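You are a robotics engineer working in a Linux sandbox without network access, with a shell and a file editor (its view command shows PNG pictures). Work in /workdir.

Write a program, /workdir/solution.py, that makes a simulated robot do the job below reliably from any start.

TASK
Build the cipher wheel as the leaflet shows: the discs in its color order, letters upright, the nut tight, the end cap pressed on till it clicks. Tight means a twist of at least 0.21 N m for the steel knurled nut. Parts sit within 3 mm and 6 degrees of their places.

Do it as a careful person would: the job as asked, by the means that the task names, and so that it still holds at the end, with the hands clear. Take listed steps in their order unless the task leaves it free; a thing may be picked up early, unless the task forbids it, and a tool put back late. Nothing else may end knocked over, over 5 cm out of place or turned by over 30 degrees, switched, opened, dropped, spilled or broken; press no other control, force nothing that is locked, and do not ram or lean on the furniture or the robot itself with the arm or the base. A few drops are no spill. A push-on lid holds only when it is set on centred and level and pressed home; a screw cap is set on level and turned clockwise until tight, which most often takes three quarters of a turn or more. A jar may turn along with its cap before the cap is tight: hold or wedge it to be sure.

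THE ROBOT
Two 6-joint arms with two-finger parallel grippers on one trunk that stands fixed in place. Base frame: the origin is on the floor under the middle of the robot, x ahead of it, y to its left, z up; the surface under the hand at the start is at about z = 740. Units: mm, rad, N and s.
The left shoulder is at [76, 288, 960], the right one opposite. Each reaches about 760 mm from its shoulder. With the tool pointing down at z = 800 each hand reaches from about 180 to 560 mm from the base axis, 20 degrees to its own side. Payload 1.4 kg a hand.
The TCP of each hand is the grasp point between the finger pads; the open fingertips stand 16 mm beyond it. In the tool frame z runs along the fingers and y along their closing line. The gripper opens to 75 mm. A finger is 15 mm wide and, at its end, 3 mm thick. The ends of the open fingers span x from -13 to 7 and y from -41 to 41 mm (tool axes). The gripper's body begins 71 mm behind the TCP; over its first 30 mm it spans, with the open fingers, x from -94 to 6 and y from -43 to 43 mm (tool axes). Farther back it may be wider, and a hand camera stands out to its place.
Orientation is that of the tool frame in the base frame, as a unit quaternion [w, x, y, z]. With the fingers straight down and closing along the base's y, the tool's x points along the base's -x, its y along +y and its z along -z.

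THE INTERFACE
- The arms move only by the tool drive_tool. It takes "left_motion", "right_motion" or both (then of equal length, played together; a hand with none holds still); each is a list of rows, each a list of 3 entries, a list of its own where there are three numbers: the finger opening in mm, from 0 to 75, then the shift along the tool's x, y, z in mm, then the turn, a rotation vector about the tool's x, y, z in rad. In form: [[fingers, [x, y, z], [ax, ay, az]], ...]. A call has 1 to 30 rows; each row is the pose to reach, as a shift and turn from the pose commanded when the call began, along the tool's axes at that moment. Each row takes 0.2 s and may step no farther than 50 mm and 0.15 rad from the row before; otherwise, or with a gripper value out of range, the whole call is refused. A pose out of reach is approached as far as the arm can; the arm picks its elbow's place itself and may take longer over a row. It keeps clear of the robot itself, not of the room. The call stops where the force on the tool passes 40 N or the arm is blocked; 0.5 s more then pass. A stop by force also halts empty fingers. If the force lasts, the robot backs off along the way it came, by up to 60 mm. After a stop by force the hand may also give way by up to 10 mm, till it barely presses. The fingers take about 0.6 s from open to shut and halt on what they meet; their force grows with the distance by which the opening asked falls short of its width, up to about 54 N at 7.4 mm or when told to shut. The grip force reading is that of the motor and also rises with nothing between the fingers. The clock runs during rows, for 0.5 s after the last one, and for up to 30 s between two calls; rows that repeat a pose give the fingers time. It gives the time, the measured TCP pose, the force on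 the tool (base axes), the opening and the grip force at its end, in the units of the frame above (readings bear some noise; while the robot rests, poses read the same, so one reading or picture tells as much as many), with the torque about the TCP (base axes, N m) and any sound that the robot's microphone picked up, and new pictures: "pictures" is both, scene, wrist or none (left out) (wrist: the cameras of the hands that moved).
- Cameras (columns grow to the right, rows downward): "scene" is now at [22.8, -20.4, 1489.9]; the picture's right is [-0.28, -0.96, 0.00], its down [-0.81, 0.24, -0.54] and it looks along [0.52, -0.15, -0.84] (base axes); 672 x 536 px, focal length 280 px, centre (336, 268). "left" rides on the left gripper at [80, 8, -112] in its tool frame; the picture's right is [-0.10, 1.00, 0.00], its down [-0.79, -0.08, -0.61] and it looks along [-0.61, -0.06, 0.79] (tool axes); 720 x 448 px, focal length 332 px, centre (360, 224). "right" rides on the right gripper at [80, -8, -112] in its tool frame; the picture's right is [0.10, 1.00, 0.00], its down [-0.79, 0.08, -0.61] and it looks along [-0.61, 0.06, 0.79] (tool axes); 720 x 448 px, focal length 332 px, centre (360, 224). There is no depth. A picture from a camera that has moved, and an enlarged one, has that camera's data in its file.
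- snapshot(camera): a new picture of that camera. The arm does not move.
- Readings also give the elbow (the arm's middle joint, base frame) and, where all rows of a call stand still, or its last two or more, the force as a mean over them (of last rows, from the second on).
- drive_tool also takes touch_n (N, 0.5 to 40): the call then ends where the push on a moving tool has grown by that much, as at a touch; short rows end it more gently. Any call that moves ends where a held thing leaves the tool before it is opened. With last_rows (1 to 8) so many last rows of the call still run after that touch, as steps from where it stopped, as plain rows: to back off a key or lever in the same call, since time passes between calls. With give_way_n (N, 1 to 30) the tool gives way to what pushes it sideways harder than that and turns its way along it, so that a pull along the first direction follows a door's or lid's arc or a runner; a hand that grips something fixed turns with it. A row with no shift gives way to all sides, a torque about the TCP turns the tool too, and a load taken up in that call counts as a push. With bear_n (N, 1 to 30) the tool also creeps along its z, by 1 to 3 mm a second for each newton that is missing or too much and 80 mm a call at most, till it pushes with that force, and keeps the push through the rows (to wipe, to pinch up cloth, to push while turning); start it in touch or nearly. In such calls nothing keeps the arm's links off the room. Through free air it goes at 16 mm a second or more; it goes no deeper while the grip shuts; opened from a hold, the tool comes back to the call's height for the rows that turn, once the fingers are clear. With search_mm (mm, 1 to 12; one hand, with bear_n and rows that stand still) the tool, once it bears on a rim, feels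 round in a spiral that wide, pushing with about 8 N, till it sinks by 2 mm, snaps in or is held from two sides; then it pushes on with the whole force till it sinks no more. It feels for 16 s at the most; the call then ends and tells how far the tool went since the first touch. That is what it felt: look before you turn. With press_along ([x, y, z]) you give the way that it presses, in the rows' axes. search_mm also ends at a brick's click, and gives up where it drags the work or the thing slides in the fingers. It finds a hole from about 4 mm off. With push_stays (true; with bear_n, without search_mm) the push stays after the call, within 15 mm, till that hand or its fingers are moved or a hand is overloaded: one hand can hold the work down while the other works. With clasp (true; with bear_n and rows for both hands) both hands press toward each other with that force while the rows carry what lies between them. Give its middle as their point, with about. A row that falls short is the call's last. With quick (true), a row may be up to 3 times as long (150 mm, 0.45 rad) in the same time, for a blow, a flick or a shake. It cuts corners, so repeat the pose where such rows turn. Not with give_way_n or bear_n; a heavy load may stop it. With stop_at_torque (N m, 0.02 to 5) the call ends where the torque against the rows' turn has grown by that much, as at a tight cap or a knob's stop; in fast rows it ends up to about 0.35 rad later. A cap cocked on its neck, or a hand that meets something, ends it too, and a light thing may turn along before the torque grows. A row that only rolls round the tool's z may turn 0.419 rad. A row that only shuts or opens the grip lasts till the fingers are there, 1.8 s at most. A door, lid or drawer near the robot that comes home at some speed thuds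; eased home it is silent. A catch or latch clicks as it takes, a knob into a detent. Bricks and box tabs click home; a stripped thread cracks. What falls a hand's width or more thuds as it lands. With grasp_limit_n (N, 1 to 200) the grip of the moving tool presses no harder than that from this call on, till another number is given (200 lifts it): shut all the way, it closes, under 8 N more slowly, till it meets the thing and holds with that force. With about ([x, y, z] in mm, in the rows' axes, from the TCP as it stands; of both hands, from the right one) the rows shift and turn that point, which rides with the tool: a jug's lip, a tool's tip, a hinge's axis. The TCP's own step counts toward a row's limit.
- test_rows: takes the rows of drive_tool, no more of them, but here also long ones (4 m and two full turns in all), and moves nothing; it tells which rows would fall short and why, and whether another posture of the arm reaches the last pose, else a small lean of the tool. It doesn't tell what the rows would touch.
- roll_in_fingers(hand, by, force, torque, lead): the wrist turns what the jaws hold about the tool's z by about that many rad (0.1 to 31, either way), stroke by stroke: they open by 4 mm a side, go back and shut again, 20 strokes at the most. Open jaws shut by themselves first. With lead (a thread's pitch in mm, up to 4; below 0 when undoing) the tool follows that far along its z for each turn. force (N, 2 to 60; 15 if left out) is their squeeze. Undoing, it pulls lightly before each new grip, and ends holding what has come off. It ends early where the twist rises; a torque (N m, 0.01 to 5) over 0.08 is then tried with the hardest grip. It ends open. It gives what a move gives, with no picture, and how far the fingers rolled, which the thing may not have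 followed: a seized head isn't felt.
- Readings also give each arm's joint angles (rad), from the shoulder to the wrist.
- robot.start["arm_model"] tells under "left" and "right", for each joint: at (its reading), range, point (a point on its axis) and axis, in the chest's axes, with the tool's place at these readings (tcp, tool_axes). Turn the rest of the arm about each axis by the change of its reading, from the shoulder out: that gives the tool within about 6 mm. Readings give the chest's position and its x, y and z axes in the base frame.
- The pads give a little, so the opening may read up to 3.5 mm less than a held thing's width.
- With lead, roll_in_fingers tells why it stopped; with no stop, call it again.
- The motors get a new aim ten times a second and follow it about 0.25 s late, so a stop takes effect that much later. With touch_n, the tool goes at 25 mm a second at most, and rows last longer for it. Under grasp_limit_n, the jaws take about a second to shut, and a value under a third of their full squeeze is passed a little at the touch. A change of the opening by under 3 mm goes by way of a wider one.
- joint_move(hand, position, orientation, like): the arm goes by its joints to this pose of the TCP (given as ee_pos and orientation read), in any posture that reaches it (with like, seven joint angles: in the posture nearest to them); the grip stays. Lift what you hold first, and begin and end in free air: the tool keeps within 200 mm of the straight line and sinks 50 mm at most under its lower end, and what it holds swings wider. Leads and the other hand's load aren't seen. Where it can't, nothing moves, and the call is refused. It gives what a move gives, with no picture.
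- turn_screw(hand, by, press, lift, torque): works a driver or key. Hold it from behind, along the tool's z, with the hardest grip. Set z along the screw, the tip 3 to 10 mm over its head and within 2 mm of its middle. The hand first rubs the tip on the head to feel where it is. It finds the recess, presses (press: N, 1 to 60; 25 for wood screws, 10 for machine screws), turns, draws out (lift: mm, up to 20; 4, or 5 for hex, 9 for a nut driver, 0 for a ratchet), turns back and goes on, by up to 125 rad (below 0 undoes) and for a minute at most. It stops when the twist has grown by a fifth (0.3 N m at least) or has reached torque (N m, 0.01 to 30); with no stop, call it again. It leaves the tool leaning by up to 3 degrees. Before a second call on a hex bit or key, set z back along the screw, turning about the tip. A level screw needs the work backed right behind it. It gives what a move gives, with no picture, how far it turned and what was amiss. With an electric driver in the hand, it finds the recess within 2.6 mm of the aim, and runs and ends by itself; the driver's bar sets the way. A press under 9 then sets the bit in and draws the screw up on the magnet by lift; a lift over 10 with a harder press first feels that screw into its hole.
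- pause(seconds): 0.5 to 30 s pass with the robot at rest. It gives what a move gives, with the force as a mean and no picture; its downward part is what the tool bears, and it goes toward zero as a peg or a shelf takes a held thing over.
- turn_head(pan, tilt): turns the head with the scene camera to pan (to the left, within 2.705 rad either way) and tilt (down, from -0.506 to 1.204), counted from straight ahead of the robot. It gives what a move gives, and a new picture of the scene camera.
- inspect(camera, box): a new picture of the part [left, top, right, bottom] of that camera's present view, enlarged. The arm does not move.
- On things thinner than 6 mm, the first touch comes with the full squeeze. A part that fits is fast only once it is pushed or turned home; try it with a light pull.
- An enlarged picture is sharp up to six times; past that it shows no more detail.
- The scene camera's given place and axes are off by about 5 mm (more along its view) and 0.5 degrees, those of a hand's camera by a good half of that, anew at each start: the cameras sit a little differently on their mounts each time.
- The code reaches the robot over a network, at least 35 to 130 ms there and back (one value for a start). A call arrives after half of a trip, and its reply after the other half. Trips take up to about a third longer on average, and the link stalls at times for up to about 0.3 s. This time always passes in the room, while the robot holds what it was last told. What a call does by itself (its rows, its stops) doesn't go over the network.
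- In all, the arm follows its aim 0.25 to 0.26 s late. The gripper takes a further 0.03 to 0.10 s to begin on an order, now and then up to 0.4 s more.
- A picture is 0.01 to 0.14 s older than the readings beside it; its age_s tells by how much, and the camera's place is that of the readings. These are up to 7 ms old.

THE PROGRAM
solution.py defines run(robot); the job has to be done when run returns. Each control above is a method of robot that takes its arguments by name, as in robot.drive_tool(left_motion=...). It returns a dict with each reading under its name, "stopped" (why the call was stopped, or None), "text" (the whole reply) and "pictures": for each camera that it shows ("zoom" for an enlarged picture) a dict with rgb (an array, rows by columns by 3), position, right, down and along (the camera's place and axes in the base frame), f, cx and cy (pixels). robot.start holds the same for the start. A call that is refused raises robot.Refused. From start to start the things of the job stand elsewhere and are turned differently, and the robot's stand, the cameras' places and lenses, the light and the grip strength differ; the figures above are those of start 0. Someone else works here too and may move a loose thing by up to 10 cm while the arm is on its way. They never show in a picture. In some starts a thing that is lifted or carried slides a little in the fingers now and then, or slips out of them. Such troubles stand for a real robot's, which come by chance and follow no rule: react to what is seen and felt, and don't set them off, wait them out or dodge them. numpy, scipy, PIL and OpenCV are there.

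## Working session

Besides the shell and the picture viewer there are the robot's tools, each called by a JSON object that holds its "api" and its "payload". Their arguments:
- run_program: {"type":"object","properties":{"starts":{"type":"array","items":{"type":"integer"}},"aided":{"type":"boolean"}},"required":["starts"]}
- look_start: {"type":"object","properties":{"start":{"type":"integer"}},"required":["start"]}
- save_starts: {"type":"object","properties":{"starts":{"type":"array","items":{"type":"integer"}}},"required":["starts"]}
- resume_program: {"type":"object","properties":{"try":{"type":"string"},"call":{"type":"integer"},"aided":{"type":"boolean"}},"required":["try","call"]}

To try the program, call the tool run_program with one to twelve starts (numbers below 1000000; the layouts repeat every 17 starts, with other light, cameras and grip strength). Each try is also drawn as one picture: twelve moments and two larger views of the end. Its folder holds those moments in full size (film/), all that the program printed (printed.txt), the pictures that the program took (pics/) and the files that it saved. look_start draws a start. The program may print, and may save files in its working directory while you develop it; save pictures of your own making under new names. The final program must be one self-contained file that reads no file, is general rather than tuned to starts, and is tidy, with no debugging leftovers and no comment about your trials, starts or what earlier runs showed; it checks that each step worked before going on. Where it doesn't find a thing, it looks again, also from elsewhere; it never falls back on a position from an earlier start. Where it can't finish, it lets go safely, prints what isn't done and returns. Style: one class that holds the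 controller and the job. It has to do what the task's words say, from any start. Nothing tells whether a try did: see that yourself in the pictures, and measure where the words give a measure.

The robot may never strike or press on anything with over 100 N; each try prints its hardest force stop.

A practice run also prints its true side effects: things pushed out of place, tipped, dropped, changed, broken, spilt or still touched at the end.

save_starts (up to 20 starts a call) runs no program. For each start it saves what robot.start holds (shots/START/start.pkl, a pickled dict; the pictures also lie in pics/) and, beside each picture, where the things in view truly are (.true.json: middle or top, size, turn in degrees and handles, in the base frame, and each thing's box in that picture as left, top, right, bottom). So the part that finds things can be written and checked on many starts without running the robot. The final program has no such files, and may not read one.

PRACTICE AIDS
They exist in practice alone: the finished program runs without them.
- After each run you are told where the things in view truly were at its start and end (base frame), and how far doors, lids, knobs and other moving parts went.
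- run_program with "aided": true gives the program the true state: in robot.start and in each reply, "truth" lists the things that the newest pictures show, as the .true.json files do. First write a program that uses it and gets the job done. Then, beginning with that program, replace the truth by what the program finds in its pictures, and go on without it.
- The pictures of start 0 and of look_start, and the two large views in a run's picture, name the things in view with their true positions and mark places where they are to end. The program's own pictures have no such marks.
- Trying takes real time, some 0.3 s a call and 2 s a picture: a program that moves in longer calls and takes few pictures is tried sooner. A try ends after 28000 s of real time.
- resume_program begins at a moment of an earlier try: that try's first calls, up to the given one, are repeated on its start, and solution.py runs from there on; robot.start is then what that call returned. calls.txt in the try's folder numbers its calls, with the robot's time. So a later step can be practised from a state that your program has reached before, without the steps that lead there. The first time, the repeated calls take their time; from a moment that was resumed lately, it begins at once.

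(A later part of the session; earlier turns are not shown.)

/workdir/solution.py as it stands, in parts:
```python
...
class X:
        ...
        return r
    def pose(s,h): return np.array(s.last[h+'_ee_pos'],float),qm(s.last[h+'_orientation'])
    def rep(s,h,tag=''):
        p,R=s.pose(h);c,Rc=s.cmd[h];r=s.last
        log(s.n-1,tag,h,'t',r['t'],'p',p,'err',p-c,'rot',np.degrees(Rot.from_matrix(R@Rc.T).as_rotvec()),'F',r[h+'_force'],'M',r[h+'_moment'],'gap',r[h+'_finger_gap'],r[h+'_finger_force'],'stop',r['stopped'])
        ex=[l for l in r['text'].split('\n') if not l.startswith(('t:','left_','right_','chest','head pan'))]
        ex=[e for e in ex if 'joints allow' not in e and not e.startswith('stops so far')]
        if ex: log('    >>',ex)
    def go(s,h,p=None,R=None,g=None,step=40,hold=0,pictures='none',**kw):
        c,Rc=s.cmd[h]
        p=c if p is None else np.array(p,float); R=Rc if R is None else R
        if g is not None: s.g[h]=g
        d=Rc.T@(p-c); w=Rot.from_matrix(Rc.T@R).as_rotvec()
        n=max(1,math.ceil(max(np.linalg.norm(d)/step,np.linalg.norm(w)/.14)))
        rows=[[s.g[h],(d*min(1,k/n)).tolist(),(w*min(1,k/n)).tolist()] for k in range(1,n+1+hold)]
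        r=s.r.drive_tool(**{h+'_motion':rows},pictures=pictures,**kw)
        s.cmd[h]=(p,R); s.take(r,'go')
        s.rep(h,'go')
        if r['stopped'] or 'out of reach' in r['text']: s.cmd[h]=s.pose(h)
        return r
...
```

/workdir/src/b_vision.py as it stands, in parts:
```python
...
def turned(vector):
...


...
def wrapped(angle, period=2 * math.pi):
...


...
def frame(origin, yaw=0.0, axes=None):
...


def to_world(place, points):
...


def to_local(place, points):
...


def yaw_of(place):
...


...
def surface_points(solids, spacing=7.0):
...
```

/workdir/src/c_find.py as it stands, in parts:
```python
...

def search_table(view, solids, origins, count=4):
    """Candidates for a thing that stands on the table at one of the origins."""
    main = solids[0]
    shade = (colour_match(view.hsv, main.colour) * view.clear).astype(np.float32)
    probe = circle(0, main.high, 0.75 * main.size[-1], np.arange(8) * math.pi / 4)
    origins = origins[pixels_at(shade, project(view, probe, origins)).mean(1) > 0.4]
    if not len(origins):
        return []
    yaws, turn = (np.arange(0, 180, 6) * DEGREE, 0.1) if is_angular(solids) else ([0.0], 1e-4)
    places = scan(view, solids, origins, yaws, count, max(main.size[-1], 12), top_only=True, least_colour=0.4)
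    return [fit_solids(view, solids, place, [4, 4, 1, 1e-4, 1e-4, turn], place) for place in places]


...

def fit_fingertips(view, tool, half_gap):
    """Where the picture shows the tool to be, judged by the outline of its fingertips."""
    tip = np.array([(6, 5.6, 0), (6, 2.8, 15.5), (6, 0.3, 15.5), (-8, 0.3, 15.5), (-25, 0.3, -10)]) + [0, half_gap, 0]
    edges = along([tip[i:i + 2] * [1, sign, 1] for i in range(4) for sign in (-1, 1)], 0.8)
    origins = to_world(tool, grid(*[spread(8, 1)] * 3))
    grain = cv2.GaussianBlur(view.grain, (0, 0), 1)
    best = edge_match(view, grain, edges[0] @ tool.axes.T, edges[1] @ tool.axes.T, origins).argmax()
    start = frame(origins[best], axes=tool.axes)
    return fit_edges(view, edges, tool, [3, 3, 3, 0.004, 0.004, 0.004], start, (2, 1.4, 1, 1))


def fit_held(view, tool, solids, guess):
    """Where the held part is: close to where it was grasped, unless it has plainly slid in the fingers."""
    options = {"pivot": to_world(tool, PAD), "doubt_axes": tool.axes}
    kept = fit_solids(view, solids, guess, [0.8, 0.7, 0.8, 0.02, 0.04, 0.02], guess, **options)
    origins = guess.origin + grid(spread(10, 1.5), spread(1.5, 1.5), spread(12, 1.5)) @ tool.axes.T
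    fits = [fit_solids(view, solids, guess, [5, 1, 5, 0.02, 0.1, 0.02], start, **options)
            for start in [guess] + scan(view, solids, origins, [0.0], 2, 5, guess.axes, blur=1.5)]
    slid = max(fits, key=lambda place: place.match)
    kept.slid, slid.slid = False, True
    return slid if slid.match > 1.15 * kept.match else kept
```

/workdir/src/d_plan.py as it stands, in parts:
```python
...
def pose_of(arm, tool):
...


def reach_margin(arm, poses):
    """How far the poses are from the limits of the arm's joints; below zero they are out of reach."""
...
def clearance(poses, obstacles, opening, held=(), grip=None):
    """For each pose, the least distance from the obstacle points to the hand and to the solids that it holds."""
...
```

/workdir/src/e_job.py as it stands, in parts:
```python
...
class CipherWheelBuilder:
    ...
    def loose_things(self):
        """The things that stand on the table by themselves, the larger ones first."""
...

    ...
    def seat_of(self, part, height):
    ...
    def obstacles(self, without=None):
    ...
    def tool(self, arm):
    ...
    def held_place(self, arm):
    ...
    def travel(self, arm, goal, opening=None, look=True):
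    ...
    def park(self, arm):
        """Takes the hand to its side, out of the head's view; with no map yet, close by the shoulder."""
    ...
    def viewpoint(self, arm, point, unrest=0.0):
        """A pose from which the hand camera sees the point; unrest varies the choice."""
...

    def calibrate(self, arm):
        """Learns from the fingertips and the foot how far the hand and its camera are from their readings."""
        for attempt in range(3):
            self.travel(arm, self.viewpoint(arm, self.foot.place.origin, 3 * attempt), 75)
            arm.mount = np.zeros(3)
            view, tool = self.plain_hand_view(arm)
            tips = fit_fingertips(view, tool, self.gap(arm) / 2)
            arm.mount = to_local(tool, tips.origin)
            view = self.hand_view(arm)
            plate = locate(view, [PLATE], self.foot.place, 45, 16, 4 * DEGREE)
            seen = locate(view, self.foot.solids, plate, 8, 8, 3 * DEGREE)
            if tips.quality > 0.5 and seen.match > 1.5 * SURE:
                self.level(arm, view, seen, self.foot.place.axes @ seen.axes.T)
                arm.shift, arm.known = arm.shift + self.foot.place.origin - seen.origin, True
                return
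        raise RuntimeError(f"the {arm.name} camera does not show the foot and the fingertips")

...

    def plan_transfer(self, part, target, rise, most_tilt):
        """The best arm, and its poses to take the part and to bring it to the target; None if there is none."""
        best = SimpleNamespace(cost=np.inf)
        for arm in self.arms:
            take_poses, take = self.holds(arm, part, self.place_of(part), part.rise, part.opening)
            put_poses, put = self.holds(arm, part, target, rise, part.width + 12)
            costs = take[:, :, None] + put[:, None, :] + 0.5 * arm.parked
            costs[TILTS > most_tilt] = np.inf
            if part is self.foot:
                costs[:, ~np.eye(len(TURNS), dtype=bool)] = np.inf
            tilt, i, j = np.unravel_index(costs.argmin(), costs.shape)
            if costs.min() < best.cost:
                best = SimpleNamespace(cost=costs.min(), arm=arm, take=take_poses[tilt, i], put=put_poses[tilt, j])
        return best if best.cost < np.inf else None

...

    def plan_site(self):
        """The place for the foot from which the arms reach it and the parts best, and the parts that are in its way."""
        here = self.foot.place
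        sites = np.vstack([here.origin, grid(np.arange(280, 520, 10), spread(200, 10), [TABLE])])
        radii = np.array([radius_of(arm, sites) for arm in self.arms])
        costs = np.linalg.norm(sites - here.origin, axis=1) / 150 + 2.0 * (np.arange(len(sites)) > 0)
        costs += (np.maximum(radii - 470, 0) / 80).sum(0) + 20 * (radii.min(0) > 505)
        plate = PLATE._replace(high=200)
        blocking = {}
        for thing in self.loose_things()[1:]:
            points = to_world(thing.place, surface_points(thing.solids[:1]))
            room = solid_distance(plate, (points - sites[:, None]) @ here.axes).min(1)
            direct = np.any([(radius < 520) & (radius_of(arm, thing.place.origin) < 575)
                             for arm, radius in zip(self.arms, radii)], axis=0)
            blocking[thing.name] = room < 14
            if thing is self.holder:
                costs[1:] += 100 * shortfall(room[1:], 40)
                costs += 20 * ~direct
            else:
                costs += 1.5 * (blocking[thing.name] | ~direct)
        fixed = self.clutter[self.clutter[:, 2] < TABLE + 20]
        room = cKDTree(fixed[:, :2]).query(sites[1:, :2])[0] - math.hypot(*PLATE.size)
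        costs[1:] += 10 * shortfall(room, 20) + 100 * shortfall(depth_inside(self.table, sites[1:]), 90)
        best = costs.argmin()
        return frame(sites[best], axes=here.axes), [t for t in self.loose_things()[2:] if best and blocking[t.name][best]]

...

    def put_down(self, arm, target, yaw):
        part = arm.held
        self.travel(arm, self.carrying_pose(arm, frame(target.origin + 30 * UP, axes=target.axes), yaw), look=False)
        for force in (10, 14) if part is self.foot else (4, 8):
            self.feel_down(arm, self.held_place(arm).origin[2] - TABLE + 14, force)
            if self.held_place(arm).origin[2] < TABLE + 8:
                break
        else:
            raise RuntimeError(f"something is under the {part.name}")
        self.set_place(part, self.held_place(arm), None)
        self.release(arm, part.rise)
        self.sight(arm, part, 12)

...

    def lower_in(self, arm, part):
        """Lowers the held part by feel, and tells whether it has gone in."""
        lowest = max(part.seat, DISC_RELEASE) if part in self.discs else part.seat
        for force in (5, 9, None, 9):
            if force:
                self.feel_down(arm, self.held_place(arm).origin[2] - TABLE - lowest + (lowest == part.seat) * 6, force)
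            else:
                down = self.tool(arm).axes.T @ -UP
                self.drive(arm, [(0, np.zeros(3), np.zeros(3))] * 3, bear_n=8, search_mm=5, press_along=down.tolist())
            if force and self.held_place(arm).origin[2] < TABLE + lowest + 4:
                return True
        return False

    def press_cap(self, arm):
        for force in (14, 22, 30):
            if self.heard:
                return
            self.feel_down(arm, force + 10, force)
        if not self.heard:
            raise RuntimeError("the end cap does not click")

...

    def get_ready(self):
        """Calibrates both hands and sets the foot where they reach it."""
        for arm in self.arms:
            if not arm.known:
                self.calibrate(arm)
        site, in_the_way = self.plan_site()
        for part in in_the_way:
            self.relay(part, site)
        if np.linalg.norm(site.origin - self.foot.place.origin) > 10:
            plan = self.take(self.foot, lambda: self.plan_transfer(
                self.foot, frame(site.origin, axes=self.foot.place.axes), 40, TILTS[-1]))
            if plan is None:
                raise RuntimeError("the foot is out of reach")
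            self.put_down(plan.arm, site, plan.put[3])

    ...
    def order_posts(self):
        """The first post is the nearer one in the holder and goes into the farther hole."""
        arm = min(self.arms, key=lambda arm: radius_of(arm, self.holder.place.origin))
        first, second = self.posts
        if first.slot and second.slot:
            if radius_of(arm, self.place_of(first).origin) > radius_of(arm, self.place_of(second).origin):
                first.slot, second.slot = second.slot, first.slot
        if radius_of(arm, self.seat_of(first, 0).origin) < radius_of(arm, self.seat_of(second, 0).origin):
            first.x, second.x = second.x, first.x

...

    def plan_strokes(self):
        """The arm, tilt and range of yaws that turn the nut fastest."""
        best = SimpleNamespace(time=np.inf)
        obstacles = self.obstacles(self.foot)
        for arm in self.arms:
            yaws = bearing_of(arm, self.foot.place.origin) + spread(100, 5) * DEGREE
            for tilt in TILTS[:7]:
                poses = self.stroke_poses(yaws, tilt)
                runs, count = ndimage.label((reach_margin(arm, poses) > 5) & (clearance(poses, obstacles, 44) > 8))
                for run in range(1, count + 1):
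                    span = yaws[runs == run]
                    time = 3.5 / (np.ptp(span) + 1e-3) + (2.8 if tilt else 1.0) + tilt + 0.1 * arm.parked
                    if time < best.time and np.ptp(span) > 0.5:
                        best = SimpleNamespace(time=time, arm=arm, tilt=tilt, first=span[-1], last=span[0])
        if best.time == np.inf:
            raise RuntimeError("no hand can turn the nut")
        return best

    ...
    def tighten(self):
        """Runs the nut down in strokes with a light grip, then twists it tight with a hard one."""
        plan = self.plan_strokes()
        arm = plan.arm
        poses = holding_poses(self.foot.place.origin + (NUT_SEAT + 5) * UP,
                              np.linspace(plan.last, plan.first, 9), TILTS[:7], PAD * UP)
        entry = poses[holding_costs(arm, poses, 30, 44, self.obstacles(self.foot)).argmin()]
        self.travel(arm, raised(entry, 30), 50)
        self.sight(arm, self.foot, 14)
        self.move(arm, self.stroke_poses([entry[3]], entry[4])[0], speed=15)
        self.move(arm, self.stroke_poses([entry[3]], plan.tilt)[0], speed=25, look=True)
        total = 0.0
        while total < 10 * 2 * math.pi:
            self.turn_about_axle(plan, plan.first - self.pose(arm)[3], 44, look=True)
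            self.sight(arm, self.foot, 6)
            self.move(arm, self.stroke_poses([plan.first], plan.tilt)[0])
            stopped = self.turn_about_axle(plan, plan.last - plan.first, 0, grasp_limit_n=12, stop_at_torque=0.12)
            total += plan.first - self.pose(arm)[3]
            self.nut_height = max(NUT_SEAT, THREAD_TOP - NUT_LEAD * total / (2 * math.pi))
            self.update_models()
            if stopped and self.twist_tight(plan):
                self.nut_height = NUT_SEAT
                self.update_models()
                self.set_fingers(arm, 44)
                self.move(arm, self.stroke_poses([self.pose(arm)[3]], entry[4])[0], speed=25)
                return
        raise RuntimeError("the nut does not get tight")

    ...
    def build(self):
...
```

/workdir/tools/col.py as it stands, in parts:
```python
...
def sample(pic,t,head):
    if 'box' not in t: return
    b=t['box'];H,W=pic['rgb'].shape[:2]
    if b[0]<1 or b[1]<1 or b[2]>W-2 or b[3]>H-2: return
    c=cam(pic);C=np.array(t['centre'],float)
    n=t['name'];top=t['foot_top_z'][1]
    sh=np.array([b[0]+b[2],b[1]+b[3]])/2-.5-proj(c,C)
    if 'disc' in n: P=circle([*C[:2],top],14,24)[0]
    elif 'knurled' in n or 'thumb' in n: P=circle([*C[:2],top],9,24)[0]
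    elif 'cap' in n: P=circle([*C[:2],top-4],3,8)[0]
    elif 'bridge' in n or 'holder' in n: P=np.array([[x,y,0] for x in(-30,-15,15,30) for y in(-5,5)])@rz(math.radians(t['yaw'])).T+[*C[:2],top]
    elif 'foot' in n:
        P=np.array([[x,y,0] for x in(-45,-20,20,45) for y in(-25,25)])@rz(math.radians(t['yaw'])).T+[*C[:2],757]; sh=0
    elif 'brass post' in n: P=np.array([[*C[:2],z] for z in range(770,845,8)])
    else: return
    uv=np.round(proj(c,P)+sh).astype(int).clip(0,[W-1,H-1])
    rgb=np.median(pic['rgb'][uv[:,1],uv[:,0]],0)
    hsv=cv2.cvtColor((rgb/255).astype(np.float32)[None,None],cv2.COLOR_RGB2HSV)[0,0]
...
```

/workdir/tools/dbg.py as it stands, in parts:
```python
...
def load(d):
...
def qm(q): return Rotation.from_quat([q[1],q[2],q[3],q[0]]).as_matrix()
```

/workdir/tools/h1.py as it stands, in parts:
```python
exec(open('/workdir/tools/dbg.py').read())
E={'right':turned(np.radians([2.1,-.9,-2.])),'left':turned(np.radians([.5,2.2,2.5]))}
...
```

```bash
cd /workdir && cat > src/z_dev.py <<'E'


# ================================================================ development logging
import pickle, time, traceback, copy, os
np.set_printoptions(precision=1, suppress=True, linewidth=200)
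DEV = SimpleNamespace(n=0, t=0.0, truth=[], b=None, pics={}, cpu=time.process_time())
def log(*a):
    with open('log.txt', 'a') as f: print('%3d %5.1f' % (DEV.n, DEV.t), *a, file=f)
def dump(name, obj):
    with open(name, 'ab') as f: pickle.dump(obj, f)
class Proxy:
    def __init__(s, robot): s.r = robot; s.start = robot.start; s.Refused = robot.Refused; s.keep('start', {}, robot.start)
    def keep(s, name, kw, r):
        DEV.t = r.get('t', DEV.t)
        if r.get('truth'): DEV.truth = r['truth']
        dump('log.pkl', (DEV.n, name, {k: v for k, v in r.items() if k != 'pictures'}, kw))
        if name == 'drive_tool':
            h = 'left' if 'left_motion' in kw else 'right'
            extra = [l for l in r['text'].split('\n') if not l.startswith(('t:', 'left_', 'right_', 'chest', 'head pan', 'stops so far', 'stopped', 'truth')) and 'joints allow' not in l]
            st = r['stopped']
            if st and 'changed by as much' in st: st = 'TOUCH ' + st[11:17]
            opts = {k: v for k, v in kw.items() if k in ('touch_n', 'search_mm', 'stop_at_torque')}
            log('     drive', h[0], len(kw[h + '_motion']), opts or '', np.array(r[h + '_ee_pos']), 'gap', r[h + '_finger_gap'], 'F', r[h + '_force'], 'M', r[h + '_moment'], st or '', [e[:200] for e in extra] or '')
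    def __getattr__(s, name):
        def call(**kw):
            r = getattr(s.r, name)(**kw); DEV.n += 1; s.keep(name, kw, r); return r
        return call
def pack(view):
    key = hash(view.rgb[::16, ::16].tobytes())
    if key not in DEV.pics:
        DEV.pics[key] = 'v%03d_%d.png' % (DEV.n, len(DEV.pics)); os.makedirs('views', exist_ok=True)
        cv2.imwrite('views/' + DEV.pics[key], np.uint8(view.rgb[..., ::-1] * 255 + .5), [cv2.IMWRITE_PNG_COMPRESSION, 1])
    return dict(file=DEV.pics[key], origin=view.origin.copy(), axes=view.axes.copy(), focal=view.focal, centre=view.centre, clear=np.packbits(view.clear))
def plain(x):
    if isinstance(x, Solid): return ('Solid', tuple(x))
    if isinstance(x, list): return [plain(v) for v in x]
    return copy.deepcopy(x)
def spy(name, describe):
    inner = globals()[name]
    def outer(view, *a):
        t = time.process_time(); r = inner(view, *a)
        dump('views.pkl', (DEV.n, name, pack(view), [plain(v) for v in a if not isinstance(v, np.ndarray) or v.size < 50], plain(r), DEV.truth))
        log('   ', name, describe(r, *a), '%.1fs' % (time.process_time() - t))
        return r
    globals()[name] = outer
def deg(v): return np.degrees(v)
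spy('locate', lambda r, s, g, *a: '%s m %.2f q %.2f d %s yaw %.1f lean %s' % (s[0].colour, r.match, r.quality, r.origin - g.origin, deg(wrapped(yaw_of(r) - yaw_of(g))), deg(r.axes[:2, 2])))
spy('fit_held', lambda r, t, s, g: '%s m %.2f q %.2f d %s rot %s' % ('SLID' if r.slid else '', r.match, r.quality, (r.origin - g.origin) @ t.axes, deg(Rotation.from_matrix(r.axes @ g.axes.T).as_rotvec() @ t.axes)))
spy('fit_fingertips', lambda r, t, g: 'q %.2f %s' % (r.quality, to_local(t, r.origin)))
spy('showing', lambda r, *a: '%.2f' % r)
spy('search_table', lambda r, s, *a: s[0].colour + ' ' + ' '.join('%.2f@%d,%d' % (p.match, *p.origin[:2]) for p in sorted(r, key=lambda p: -p.match)[:2]))
def true_of(name, near):
    key = {'nut': 'knurled', 'first post': 'brass post', 'second post': 'brass post'}.get(name, name.replace(' disc', ' cipher'))
    c = [t for t in DEV.truth if key in t['name']]
    return min(c, key=lambda t: np.linalg.norm(np.subtract(t['centre'], near))) if c else None
def trace(name, after=None):
    inner = getattr(CipherWheelBuilder, name)
    def outer(self, *a, **k):
        names = [getattr(v, 'name') for v in a if hasattr(v, 'name')]
        if name in ('add', 'tighten', 'get_ready') and all(not m.held for m in self.arms):
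            state = {k: v for k, v in self.__dict__.items() if k not in ('robot', 'state')}
            try: dump('states.pkl', (DEV.n, name, names, pickle.dumps(state)))
            except Exception as e: log('no state', e)
        if not after: log('==' if name in ('add', 'tighten', 'get_ready', 'survey', 'relay', 'let_go') else ' -', name, *names)
        try: r = inner(self, *a, **k)
        except RuntimeError as e:
            if not getattr(e, 'told', 0): log('!!', name, e); e.told = 1
            raise
        if after: after(self, r, *a, **k)
        return r
    setattr(CipherWheelBuilder, name, outer)
def after_sight(self, r, arm, thing, *a, **k):
    if arm.held and thing is self.foot:
        est = self.held_place(arm).origin - self.seat_of(arm.held, 0).origin
        h, f = true_of(arm.held.name, self.held_place(arm).origin + 50 * UP), true_of('foot', 0)
        if h and f:
            y = f['yaw'] * DEGREE; y = yaw_of(self.foot.place) + wrapped(y - yaw_of(self.foot.place), math.pi)
            tr = np.subtract(h['centre'], f['centre']) - arm.held.x * np.array([math.cos(y), math.sin(y), 0]); tr[2] = h['foot_top_z'][0] - TABLE
            mid = to_world(self.held_place(arm), max(s.high for s in arm.held.solids) / 2 * UP) - self.seat_of(arm.held, 0).origin; mid[2] = est[2]
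            log('    OVER est', est, 'true', tr, 'tilt', h['tilt'], 'ERR', mid - tr)
        else: log('    OVER est', est)
def after_plan(self, r, *a):
    log('    plan', r and '%s cost %.1f tilt %.0f take yaw %.0f put yaw %.0f' % (r.arm.name, r.cost, deg(r.take[4]), deg(r.take[3]), deg(r.put[3])))
for name in ('add', 'tighten', 'get_ready', 'survey', 'relay', 'let_go', 'calibrate', 'grasp', 'put_down', 'line_up', 'lower_in', 'release', 'twist_tight', 'press_cap'): trace(name)
trace('sight', after_sight); trace('plan_transfer', after_plan)
trace('plan_site', lambda s, r: log('    site', r[0].origin, 'from', s.foot.place.origin, [t.name for t in r[1]]))
trace('plan_strokes', lambda s, r: log('    strokes', r.arm.name, deg([r.tilt, r.first, r.last])))
trace('calibrate', lambda s, r, arm: log('    lean', deg(Rotation.from_matrix(arm.lean).as_rotvec()), 'shift', arm.shift))
def run(robot):
    try:
        CipherWheelBuilder(Proxy(robot)).build()
    except Exception:
        log(traceback.format_exc()); print(traceback.format_exc()[-600:])
    log('END cpu %.0f' % (time.process_time() - DEV.cpu))
E
cat > mk.sh <<'E'
#!/bin/bash
# mk.sh dev | final
cd /workdir
if [ "$1" = final ]; then cat src/[a-y]_*.py > solution.py; else cat src/[a-z]_*.py > solution.py; fi
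python3 -m py_compile solution.py && wc -l solution.py
E
chmod +x mk.sh
cat > tools/mock.py <<'E'
"""Kinematic dry run of the planner on the true layouts."""
exec(open('/workdir/tools/dbg.py').read())
np.set_printoptions(precision=0)
def layout(i):
    out=[];on=False
    for l in open('/workdir/view/layouts.txt'):
        if l.startswith('=='): on=int(l.split()[1])==i;continue
        if on:
            name=l[:l.index('[')].strip();p=l.replace('[','|').replace(']','|').split('|')
            out.append((name,np.array(eval(p[1])),np.array(eval(p[3])),float(p[4].split()[0])))
    return out
class Rob:
    Refused=KeyError
    def __init__(s,i):
        s.start=pickle.load(open(f'/workdir/shots/{i}/start.pkl','rb'));s.s={k:v for k,v in s.start.items() if k!='pictures'};s.s['pictures']={};s.t=0;s.worst=(99,99);s.width=0;s.calls=0;s.pics=0
    def drive_tool(s,pictures,about=(0,0,0),**kw):
        h='left' if 'left_motion' in kw else 'right';rows=kw[h+'_motion'];assert len(rows)<=30
        p=np.array(s.s[h+'_ee_pos']);R=qm(s.s[h+'_orientation']);arm=[a for a in s.b.arms if a.name==h][0]
        last=(p,R);P=[]
        for g,d,w in rows:
            R2=R@turned(w);p2=p+R@(np.array(d)+about)-R2@about
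            roll=abs(np.array(w)[:2]).max()<1e-9
            assert np.linalg.norm(p2-last[0])<=50 and Rotation.from_matrix(last[1].T@R2).magnitude()<=(.419 if roll else .15),(p2-last[0],w)
            last=(p2,R2);P.append(pose_of(arm,frame(p2+arm.shift,axes=arm.lean@R2)))
        P=np.array(P);m=reach_margin(arm,P).min()
        c=clearance(P,s.b.obstacles(),arm.held.width if arm.held else max(g,arm.opening),arm.held.solids if arm.held else (),arm.grip).min() if s.routing else 99
        if m<0 or c<8: s.notes.append('%s m%.0f c%.0f'%(s.step,m,c))
        q=Rotation.from_matrix(R2).as_quat();s.t+=len(rows)*.2+.5;s.calls+=1;s.pics+=pictures!='none'
        s.s=dict(s.s);s.s.update({h+'_ee_pos':list(p2),h+'_orientation':[q[3],*q[:3]],h+'_finger_gap':max(g,s.width if g==0 else 0),'stopped':None,'heard':'snap','left_moment':[0,0,.4],'right_moment':[0,0,.4]})
        if 'stop_at_torque' in kw and s.b.nut_height<114.2: s.s['stopped']='torque'
        return s.s
class B(CipherWheelBuilder):
    def survey(s):
        for a in s.arms: s.park(a)
        s.table=np.array([[-1,0,min(t[1][0] for t in s.L)-35.]]);C=[]
        posts=[t for t in s.L if t[0]=='brass post']
        d=posts[0][1]-posts[1][1];s.holder.place=frame([*((posts[0][1]+posts[1][1])/2)[:2],TABLE],math.atan2(d[1],d[0]))
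        for name,c,size,yaw in s.L:
            th=[t for t in s.loose_things() if t is not s.holder and {'nut':'knurled'}.get(t.name,t.name.replace(' disc',' cipher')) in name]
            pl=frame([c[0],c[1],TABLE],yaw*DEGREE)
            if th: th[0].place=pl
            elif 'post' not in name and 'leaflet' not in name: C.append(to_world(pl,surface_points([Solid(0,size[2],(size[0]/2,size[1]/2),None)])))
        blue=s.discs[0].place.origin
        C.append(np.array([[blue[0]+95+sg*96*(1-z/265),y,TABLE+z] for y in np.arange(-500,-80,12)+min(blue[1],-150) for z in range(0,265,12) for sg in(-1,1)],float))
        s.clutter=np.vstack(C)
    def sight(s,*a,**k): return None
    def calibrate(s,arm):
        s.travel(arm,s.viewpoint(arm,s.foot.place.origin),75);arm.known=True
    def go_round(s,*a):
        s.robot.routing=True;super().go_round(*a);s.robot.routing=False
    def grasp(s,arm,part,pl): s.robot.width=part.width;super().grasp(arm,part,pl)
    def feel_down(s,arm,depth,force,look=False):
        if arm.held:
            o=s.held_place(arm).origin;floor=arm.held.seat if s.foot.place and np.linalg.norm((o-s.foot.place.origin)[:2])<45 else 0
            room=o[2]-TABLE-floor
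        else: room=to_world(s.tool(arm),FINGERTIP)[2]-TABLE
        super().feel_down(arm,min(depth,room),force,look);return room<depth
    def add(s,part): s.robot.step=part.name;super().add(part)
    def take(s,part,pl):
        r=super().take(part,pl)
        if r: s.out.append('%s:%s%d/%.0f%s'%(part.name[:3],r.arm.name[0].upper(),round(r.take[4]/DEGREE),r.cost,'>' if hasattr(r,'target') else ''))
        return r
    def plan_site(s):
        r=super().plan_site();s.out.append('site %s->%s'%(s.foot.place.origin[:2],r[0].origin[:2]));return r
    def plan_strokes(s):
        s.robot.step='turn';r=super().plan_strokes();s.out.append('turn %s%d %d'%(r.arm.name[0],round(r.tilt/DEGREE),np.degrees(r.first-r.last)));return r
def showing(*a): return 1
for i in map(int,sys.argv[1:]):
    r=Rob(i);b=B(r);r.b=b;b.L=layout(i);b.out=[];r.notes=[];r.step='ready';r.routing=False;t=time.time()
    b.build()
    print(i,'sim %.0f calls %d pics %d cpu %.0f'%(r.t,r.calls,r.pics,time.time()-t),' '.join(b.out),r.notes,flush=True)
E
export OMP_NUM_THREADS=1; python3 tools/mock.py 5 0 14
```

```text
The cipher wheel is built.
5 sim 308 calls 175 pics 75 cpu 26 site [388.  23.]->[388.  23.] blu:R0/1 yel:L5/1 red:L5/0 whi:L15/1 pur:L5/2 ora:L5/2 tea:L5/2 fir:R15/3 sec:R15/3 bri:R10/3 nut:L5/1 turn l0 200 end:L5/1 []
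The cipher wheel is built.
0 sim 433 calls 198 pics 81 cpu 33 site [ 563. -113.]->[430. -20.] red:R0/0> foo:R20/3 blu:R10/1 yel:L20/2 red:R10/1 whi:R15/1 pur:L20/4 ora:R10/3 tea:L15/4 fir:R5/2 sec:R0/2 bri:R0/4 nut:L25/11 turn l10 200 end:R15/2 []
The cipher wheel is built.
14 sim 377 calls 203 pics 81 cpu 24 site [615. -14.]->[430. -50.] bri:L0/1> foo:R40/9 blu:R10/1 yel:L20/3 red:L20/2 whi:R15/2 pur:L20/4 ora:R10/3 tea:L25/6 fir:R20/5 sec:R20/4 bri:L20/6 nut:L20/3 turn r0 200 end:R25/5 []
```

```bash
cd /workdir && ./mk.sh dev && export OMP_NUM_THREADS=1 && (python3 tools/mock.py 1 2 3 4 6 7 8 9 10 11 12 13 15 16 > view/mock.txt 2>&1 &)
```

```text
1341 solution.py
```

{"api": "run_program", "payload": {"starts": [22,34,35,31], "aided": true}}

```text
start 22: the program ran to its end; ended at 54 s after 18 calls; force stops 0; side effects: none; picture: runs/014_start22/film.png
truly, at the start (base frame, mm): green iron foot middle [388.0, 23.0, 810.0], turned -125.0 degrees; blue cipher disc middle [357.0, -122.0, 746.0], turned 87.0 degrees; yellow cipher disc middle [488.0, 286.0, 746.0], turned 118.0 degrees; red cipher disc middle [330.0, 156.0, 746.0], turned 178.0 degrees; white cipher disc middle [504.0, 58.0, 746.0], turned 157.0 degrees; purple cipher disc middle [496.0, 186.0, 746.0], turned -7.0 degrees; orange cipher disc middle [287.0, -97.0, 746.0], turned 172.0 degrees; teal cipher disc middle [397.0, 153.0, 746.0], turned -86.0 degrees; brass post middle [447.0, -115.0, 799.0], turned 68.0 degrees; brass post middle [430.0, -160.0, 799.0], turned 68.0 degrees; maple bridge middle [276.0, 40.0, 745.0], turned 102.0 degrees; steel knurled nut middle [326.0, 308.0, 747.0], turned 136.0 degrees; white end cap middle [358.0, 237.0, 750.0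], turned 29.0 degrees; post holder middle [438.0, -137.0, 748.0], turned -112.0 degrees; brass thumb nut middle [375.0, 344.0, 747.0], turned 90.0 degrees; cipher leaflet middle [386.0, -421.0, 873.0], turned -92.0 degrees
truly, at the end (base frame, mm): green iron foot middle [388.0, 23.0, 810.0], turned -125.0 degrees; blue cipher disc middle [357.0, -122.0, 746.0], turned 87.0 degrees; yellow cipher disc middle [488.0, 286.0, 746.0], turned 118.0 degrees; red cipher disc middle [330.0, 156.0, 746.0], turned 178.0 degrees; white cipher disc middle [504.0, 58.0, 746.0], turned 157.0 degrees; purple cipher disc middle [496.0, 186.0, 746.0], turned -7.0 degrees; orange cipher disc middle [287.0, -97.0, 746.0], turned 172.0 degrees; teal cipher disc middle [397.0, 153.0, 746.0], turned -86.0 degrees; brass post middle [447.0, -115.0, 799.0], turned 68.0 degrees; brass post middle [430.0, -160.0, 799.0], turned 68.0 degrees; maple bridge middle [276.0, 40.0, 745.0], turned 102.0 degrees; steel knurled nut middle [326.0, 308.0, 747.0], turned 136.0 degrees; white end cap middle [358.0, 237.0, 750.0], turned 29.0 degrees; cipher leaflet middle [386.0, -426.0, 873.0], turned -91.0 degrees; red stamp handle middle [310.0, 520.0, 768.0], turned -90.0 degrees; brass thumb nut middle [355.0, 398.0, 747.0], turned 90.0 degrees
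truly, parts that move: hole punch lever turns from 0 (shut) to 27 (open) degrees: -0 at the start, -0 to -0 on the way, -0 at the end
Trying to put on the blue disc: the fingers do not get down beside the blue disc.
Trying to put on the blue disc: 78.1 is not a number from 0 to 75.
Not done: put on the blue disc; put on the yellow disc; put on the red disc; put on the white disc; put on the purple disc; put on the orange disc; put on the teal disc; put on the first post; put on the second post; put on the bridge; put on the nut; tighten the nut; press on the end cap.

start 34: the program ran to its end; ended at 403 s after 160 calls; force stops 0; side effects: cipher post1 is still touched; picture: runs/014_start34/film.png
truly, at the start (base frame, mm): green iron foot middle [563.0, -113.0, 810.0], turned -43.0 degrees; blue cipher disc middle [342.0, -312.0, 746.0], turned 98.0 degrees; yellow cipher disc middle [562.0, 109.0, 746.0], turned 169.0 degrees; red cipher disc middle [423.0, -38.0, 746.0], turned -57.0 degrees; white cipher disc middle [427.0, -309.0, 746.0], turned -28.0 degrees; purple cipher disc middle [533.0, 25.0, 746.0], turned -126.0 degrees; orange cipher disc middle [421.0, -176.0, 746.0], turned -170.0 degrees; teal cipher disc middle [483.0, 120.0, 746.0], turned -17.0 degrees; brass post middle [508.0, -255.0, 799.0], turned 97.0 degrees; brass post middle [513.0, -303.0, 799.0], turned 97.0 degrees; maple bridge middle [341.0, -152.0, 745.0], turned -104.0 degrees; steel knurled nut middle [349.0, 27.0, 747.0], turned 113.0 degrees; white end cap middle [378.0, 93.0, 750.0], turned 123.0 degrees; red stamp handle middle [360.0, 370.0, 768.0], turned -90.0 degrees; letter block middle [375.0, 500.0, 756.0], turned -90.0 degrees;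 letter frame middle [424.0, 370.0, 765.0], turned -90.0 degrees
truly, at the end (base frame, mm): green iron foot middle [426.0, -27.0, 810.0], turned -42.0 degrees; blue cipher disc middle [426.0, -27.0, 763.0], turned 156.0 degrees; yellow cipher disc middle [426.0, -27.0, 775.0], turned 148.0 degrees; red cipher disc middle [426.0, -27.0, 787.0], turned -58.0 degrees; white cipher disc middle [426.0, -27.0, 799.0], turned 93.0 degrees; purple cipher disc middle [426.0, -27.0, 811.0], turned -133.0 degrees; orange cipher disc middle [426.0, -27.0, 823.0], turned -133.0 degrees; teal cipher disc middle [426.0, -27.0, 835.0], turned 10.0 degrees; brass post middle [160.0, -439.0, 910.0], turned 28.0 degrees; brass post middle [513.0, -303.0, 799.0], turned 97.0 degrees; maple bridge middle [341.0, -152.0, 745.0], turned -104.0 degrees; steel knurled nut middle [349.0, 27.0, 747.0], turned 113.0 degrees; white end cap middle [378.0, 93.0, 750.0], turned 123.0 degrees; red stamp handle middle [360.0, 370.0, 768.0], turned -90.0 degrees; letter block middle [375.0, 500.0, 756.0], turned -90.0 degrees; cipher leaflet middle [459.0, -576.0, 873.0], turned -91.0 degrees
truly, parts that move: crayon case lid turns from 0 (shut) to 115 (open) degrees: -0 at the start, -0 to -0 on the way, -0 at the end; hole punch lever turns from 0 (shut) to 27 (open) degrees: -0 at the start, -0 to -0 on the way, -0 at the end
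Trying to put on the first post: the first post does not go on.
Trying to put on the first post: something is under the first post.
Not done: put on the first post; put on the second post; put on the bridge; put on the nut; tighten the nut; press on the end cap.

start 35: the program ran to its end; ended at 54 s after 19 calls; force stops 0; side effects: none; picture: runs/014_start35/film.png
truly, at the start (base frame, mm): green iron foot middle [358.0, 106.0, 810.0], turned -91.0 degrees; blue cipher disc middle [258.0, -102.0, 746.0], turned 61.0 degrees; yellow cipher disc middle [456.0, 332.0, 746.0], turned -151.0 degrees; red cipher disc middle [231.0, 96.0, 746.0], turned -101.0 degrees; white cipher disc middle [342.0, -38.0, 746.0], turned -135.0 degrees; purple cipher disc middle [444.0, 182.0, 746.0], turned 80.0 degrees; orange cipher disc middle [257.0, -7.0, 746.0], turned -60.0 degrees; teal cipher disc middle [348.0, 241.0, 746.0], turned 52.0 degrees; brass post middle [419.0, -33.0, 799.0], turned 83.0 degrees; brass post middle [413.0, -80.0, 799.0], turned 83.0 degrees; maple bridge middle [233.0, 199.0, 745.0], turned -72.0 degrees; steel knurled nut middle [257.0, 300.0, 747.0], turned -38.0 degrees; white end cap middle [242.0, 408.0, 750.0], turned 128.0 degrees; brass thumb nut middle [325.0, 394.0, 747.0], turned 90.0 degrees; post holder middle [416.0, -57.0, 748.0], turned -97.0 degrees; brass thumb nut middle [305.0, 448.0, 747.0], turned 90.0 degrees
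truly, at the end (base frame, mm): green iron foot middle [358.0, 106.0, 810.0], turned -91.0 degrees; blue cipher disc middle [258.0, -102.0, 746.0], turned 61.0 degrees; yellow cipher disc middle [456.0, 332.0, 746.0], turned -151.0 degrees; red cipher disc middle [231.0, 96.0, 746.0], turned -101.0 degrees; white cipher disc middle [342.0, -38.0, 746.0], turned -135.0 degrees; purple cipher disc middle [444.0, 182.0, 746.0], turned 80.0 degrees; orange cipher disc middle [257.0, -7.0, 746.0], turned -60.0 degrees; teal cipher disc middle [348.0, 241.0, 746.0], turned 52.0 degrees; brass post middle [419.0, -33.0, 799.0], turned 83.0 degrees; brass post middle [413.0, -80.0, 799.0], turned 83.0 degrees; maple bridge middle [233.0, 199.0, 745.0], turned -72.0 degrees; steel knurled nut middle [257.0, 300.0, 747.0], turned -38.0 degrees; white end cap middle [242.0, 408.0, 750.0], turned 128.0 degrees; cipher leaflet middle [359.0, -385.0, 873.0], turned -93.0 degrees; brass thumb nut middle [305.0, 448.0, 747.0], turned 90.0 degrees; brass thumb nut middle [325.0, 394.0, 747.0], turned 90.0 degrees
Trying to put on the blue disc: the blue disc is not where it was seen.
Trying to put on the blue disc: 78.1 is not a number from 0 to 75.
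Not done: put on the blue disc; put on the yellow disc; put on the red disc; put on the white disc; put on the purple disc; put on the orange disc; put on the teal disc; put on the first post; put on the second post; put on the bridge; put on the nut; tighten the nut; press on the end cap.

start 31: the program ran to its end; ended at 362 s after 148 calls; force stops 1, the hardest at 46 N; side effects: cipher post2 is still touched; picture: runs/014_start31/film.png
truly, at the start (base frame, mm): green iron foot middle [615.0, -14.0, 810.0], turned -20.0 degrees; blue cipher disc middle [452.0, -265.0, 746.0], turned 60.0 degrees; yellow cipher disc middle [557.0, 143.0, 746.0], turned -105.0 degrees; red cipher disc middle [398.0, 165.0, 746.0], turned -170.0 degrees; white cipher disc middle [547.0, -123.0, 746.0], turned 149.0 degrees; purple cipher disc middle [458.0, 83.0, 746.0], turned -85.0 degrees; orange cipher disc middle [459.0, -184.0, 746.0], turned -89.0 degrees; teal cipher disc middle [500.0, 14.0, 746.0], turned 2.0 degrees; brass post middle [582.0, -223.0, 799.0], turned 76.0 degrees; brass post middle [571.0, -270.0, 799.0], turned 76.0 degrees; maple bridge middle [375.0, 2.0, 745.0], turned -107.0 degrees; steel knurled nut middle [604.0, 211.0, 747.0], turned 60.0 degrees; white end cap middle [435.0, -126.0, 750.0], turned 11.0 degrees; red stamp handle middle [410.0, 420.0, 768.0], turned -90.0 degrees; letter block middle [425.0, 550.0, 756.0], turned -90.0 degrees; letter frame middle [474.0, 420.0, 765.0], turned -90.0 degrees
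truly, at the end (base frame, mm): green iron foot middle [429.0, -54.0, 810.0], turned -20.0 degrees; blue cipher disc middle [429.0, -54.0, 763.0], turned -179.0 degrees; yellow cipher disc middle [429.0, -54.0, 775.0], turned -127.0 degrees; red cipher disc middle [429.0, -54.0, 787.0], turned 172.0 degrees; white cipher disc middle [429.0, -54.0, 799.0], turned 159.0 degrees; purple cipher disc middle [429.0, -54.0, 811.0], turned -105.0 degrees; orange cipher disc middle [429.0, -54.0, 823.0], turned -75.0 degrees; teal cipher disc middle [429.0, -54.0, 835.0], turned 60.0 degrees; brass post middle [582.0, -223.0, 799.0], turned 76.0 degrees; brass post middle [159.0, -443.0, 912.0], turned 26.0 degrees; maple bridge middle [484.0, 173.0, 745.0], turned -16.0 degrees; steel knurled nut middle [604.0, 211.0, 747.0], turned 60.0 degrees; white end cap middle [435.0, -126.0, 750.0], turned 11.0 degrees; red stamp handle middle [410.0, 420.0, 768.0], turned -90.0 degrees; letter block middle [425.0, 550.0, 756.0], turned -90.0 degrees; letter frame middle [474.0, 420.0, 765.0], turned -90.0 degrees
truly, parts that move: crayon case lid turns from 0 (shut) to 115 (open) degrees: -0 at the start, -0 to -0 on the way, -0 at the end; hole punch lever turns from 0 (shut) to 27 (open) degrees: -0 at the start, -0 to -0 on the way, -0 at the end
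Trying to put on the first post: the right arm was stopped on its way (stopped in row 3 (right hand): the force on the tool passed its limit at 46 N (the readings are from after the stop); the commanded pose is now the measured one).
Trying to put on the first post: something is under the first post.
Not done: put on the first post; put on the second post; put on the bridge; put on the nut; tighten the nut; press on the end cap.
```

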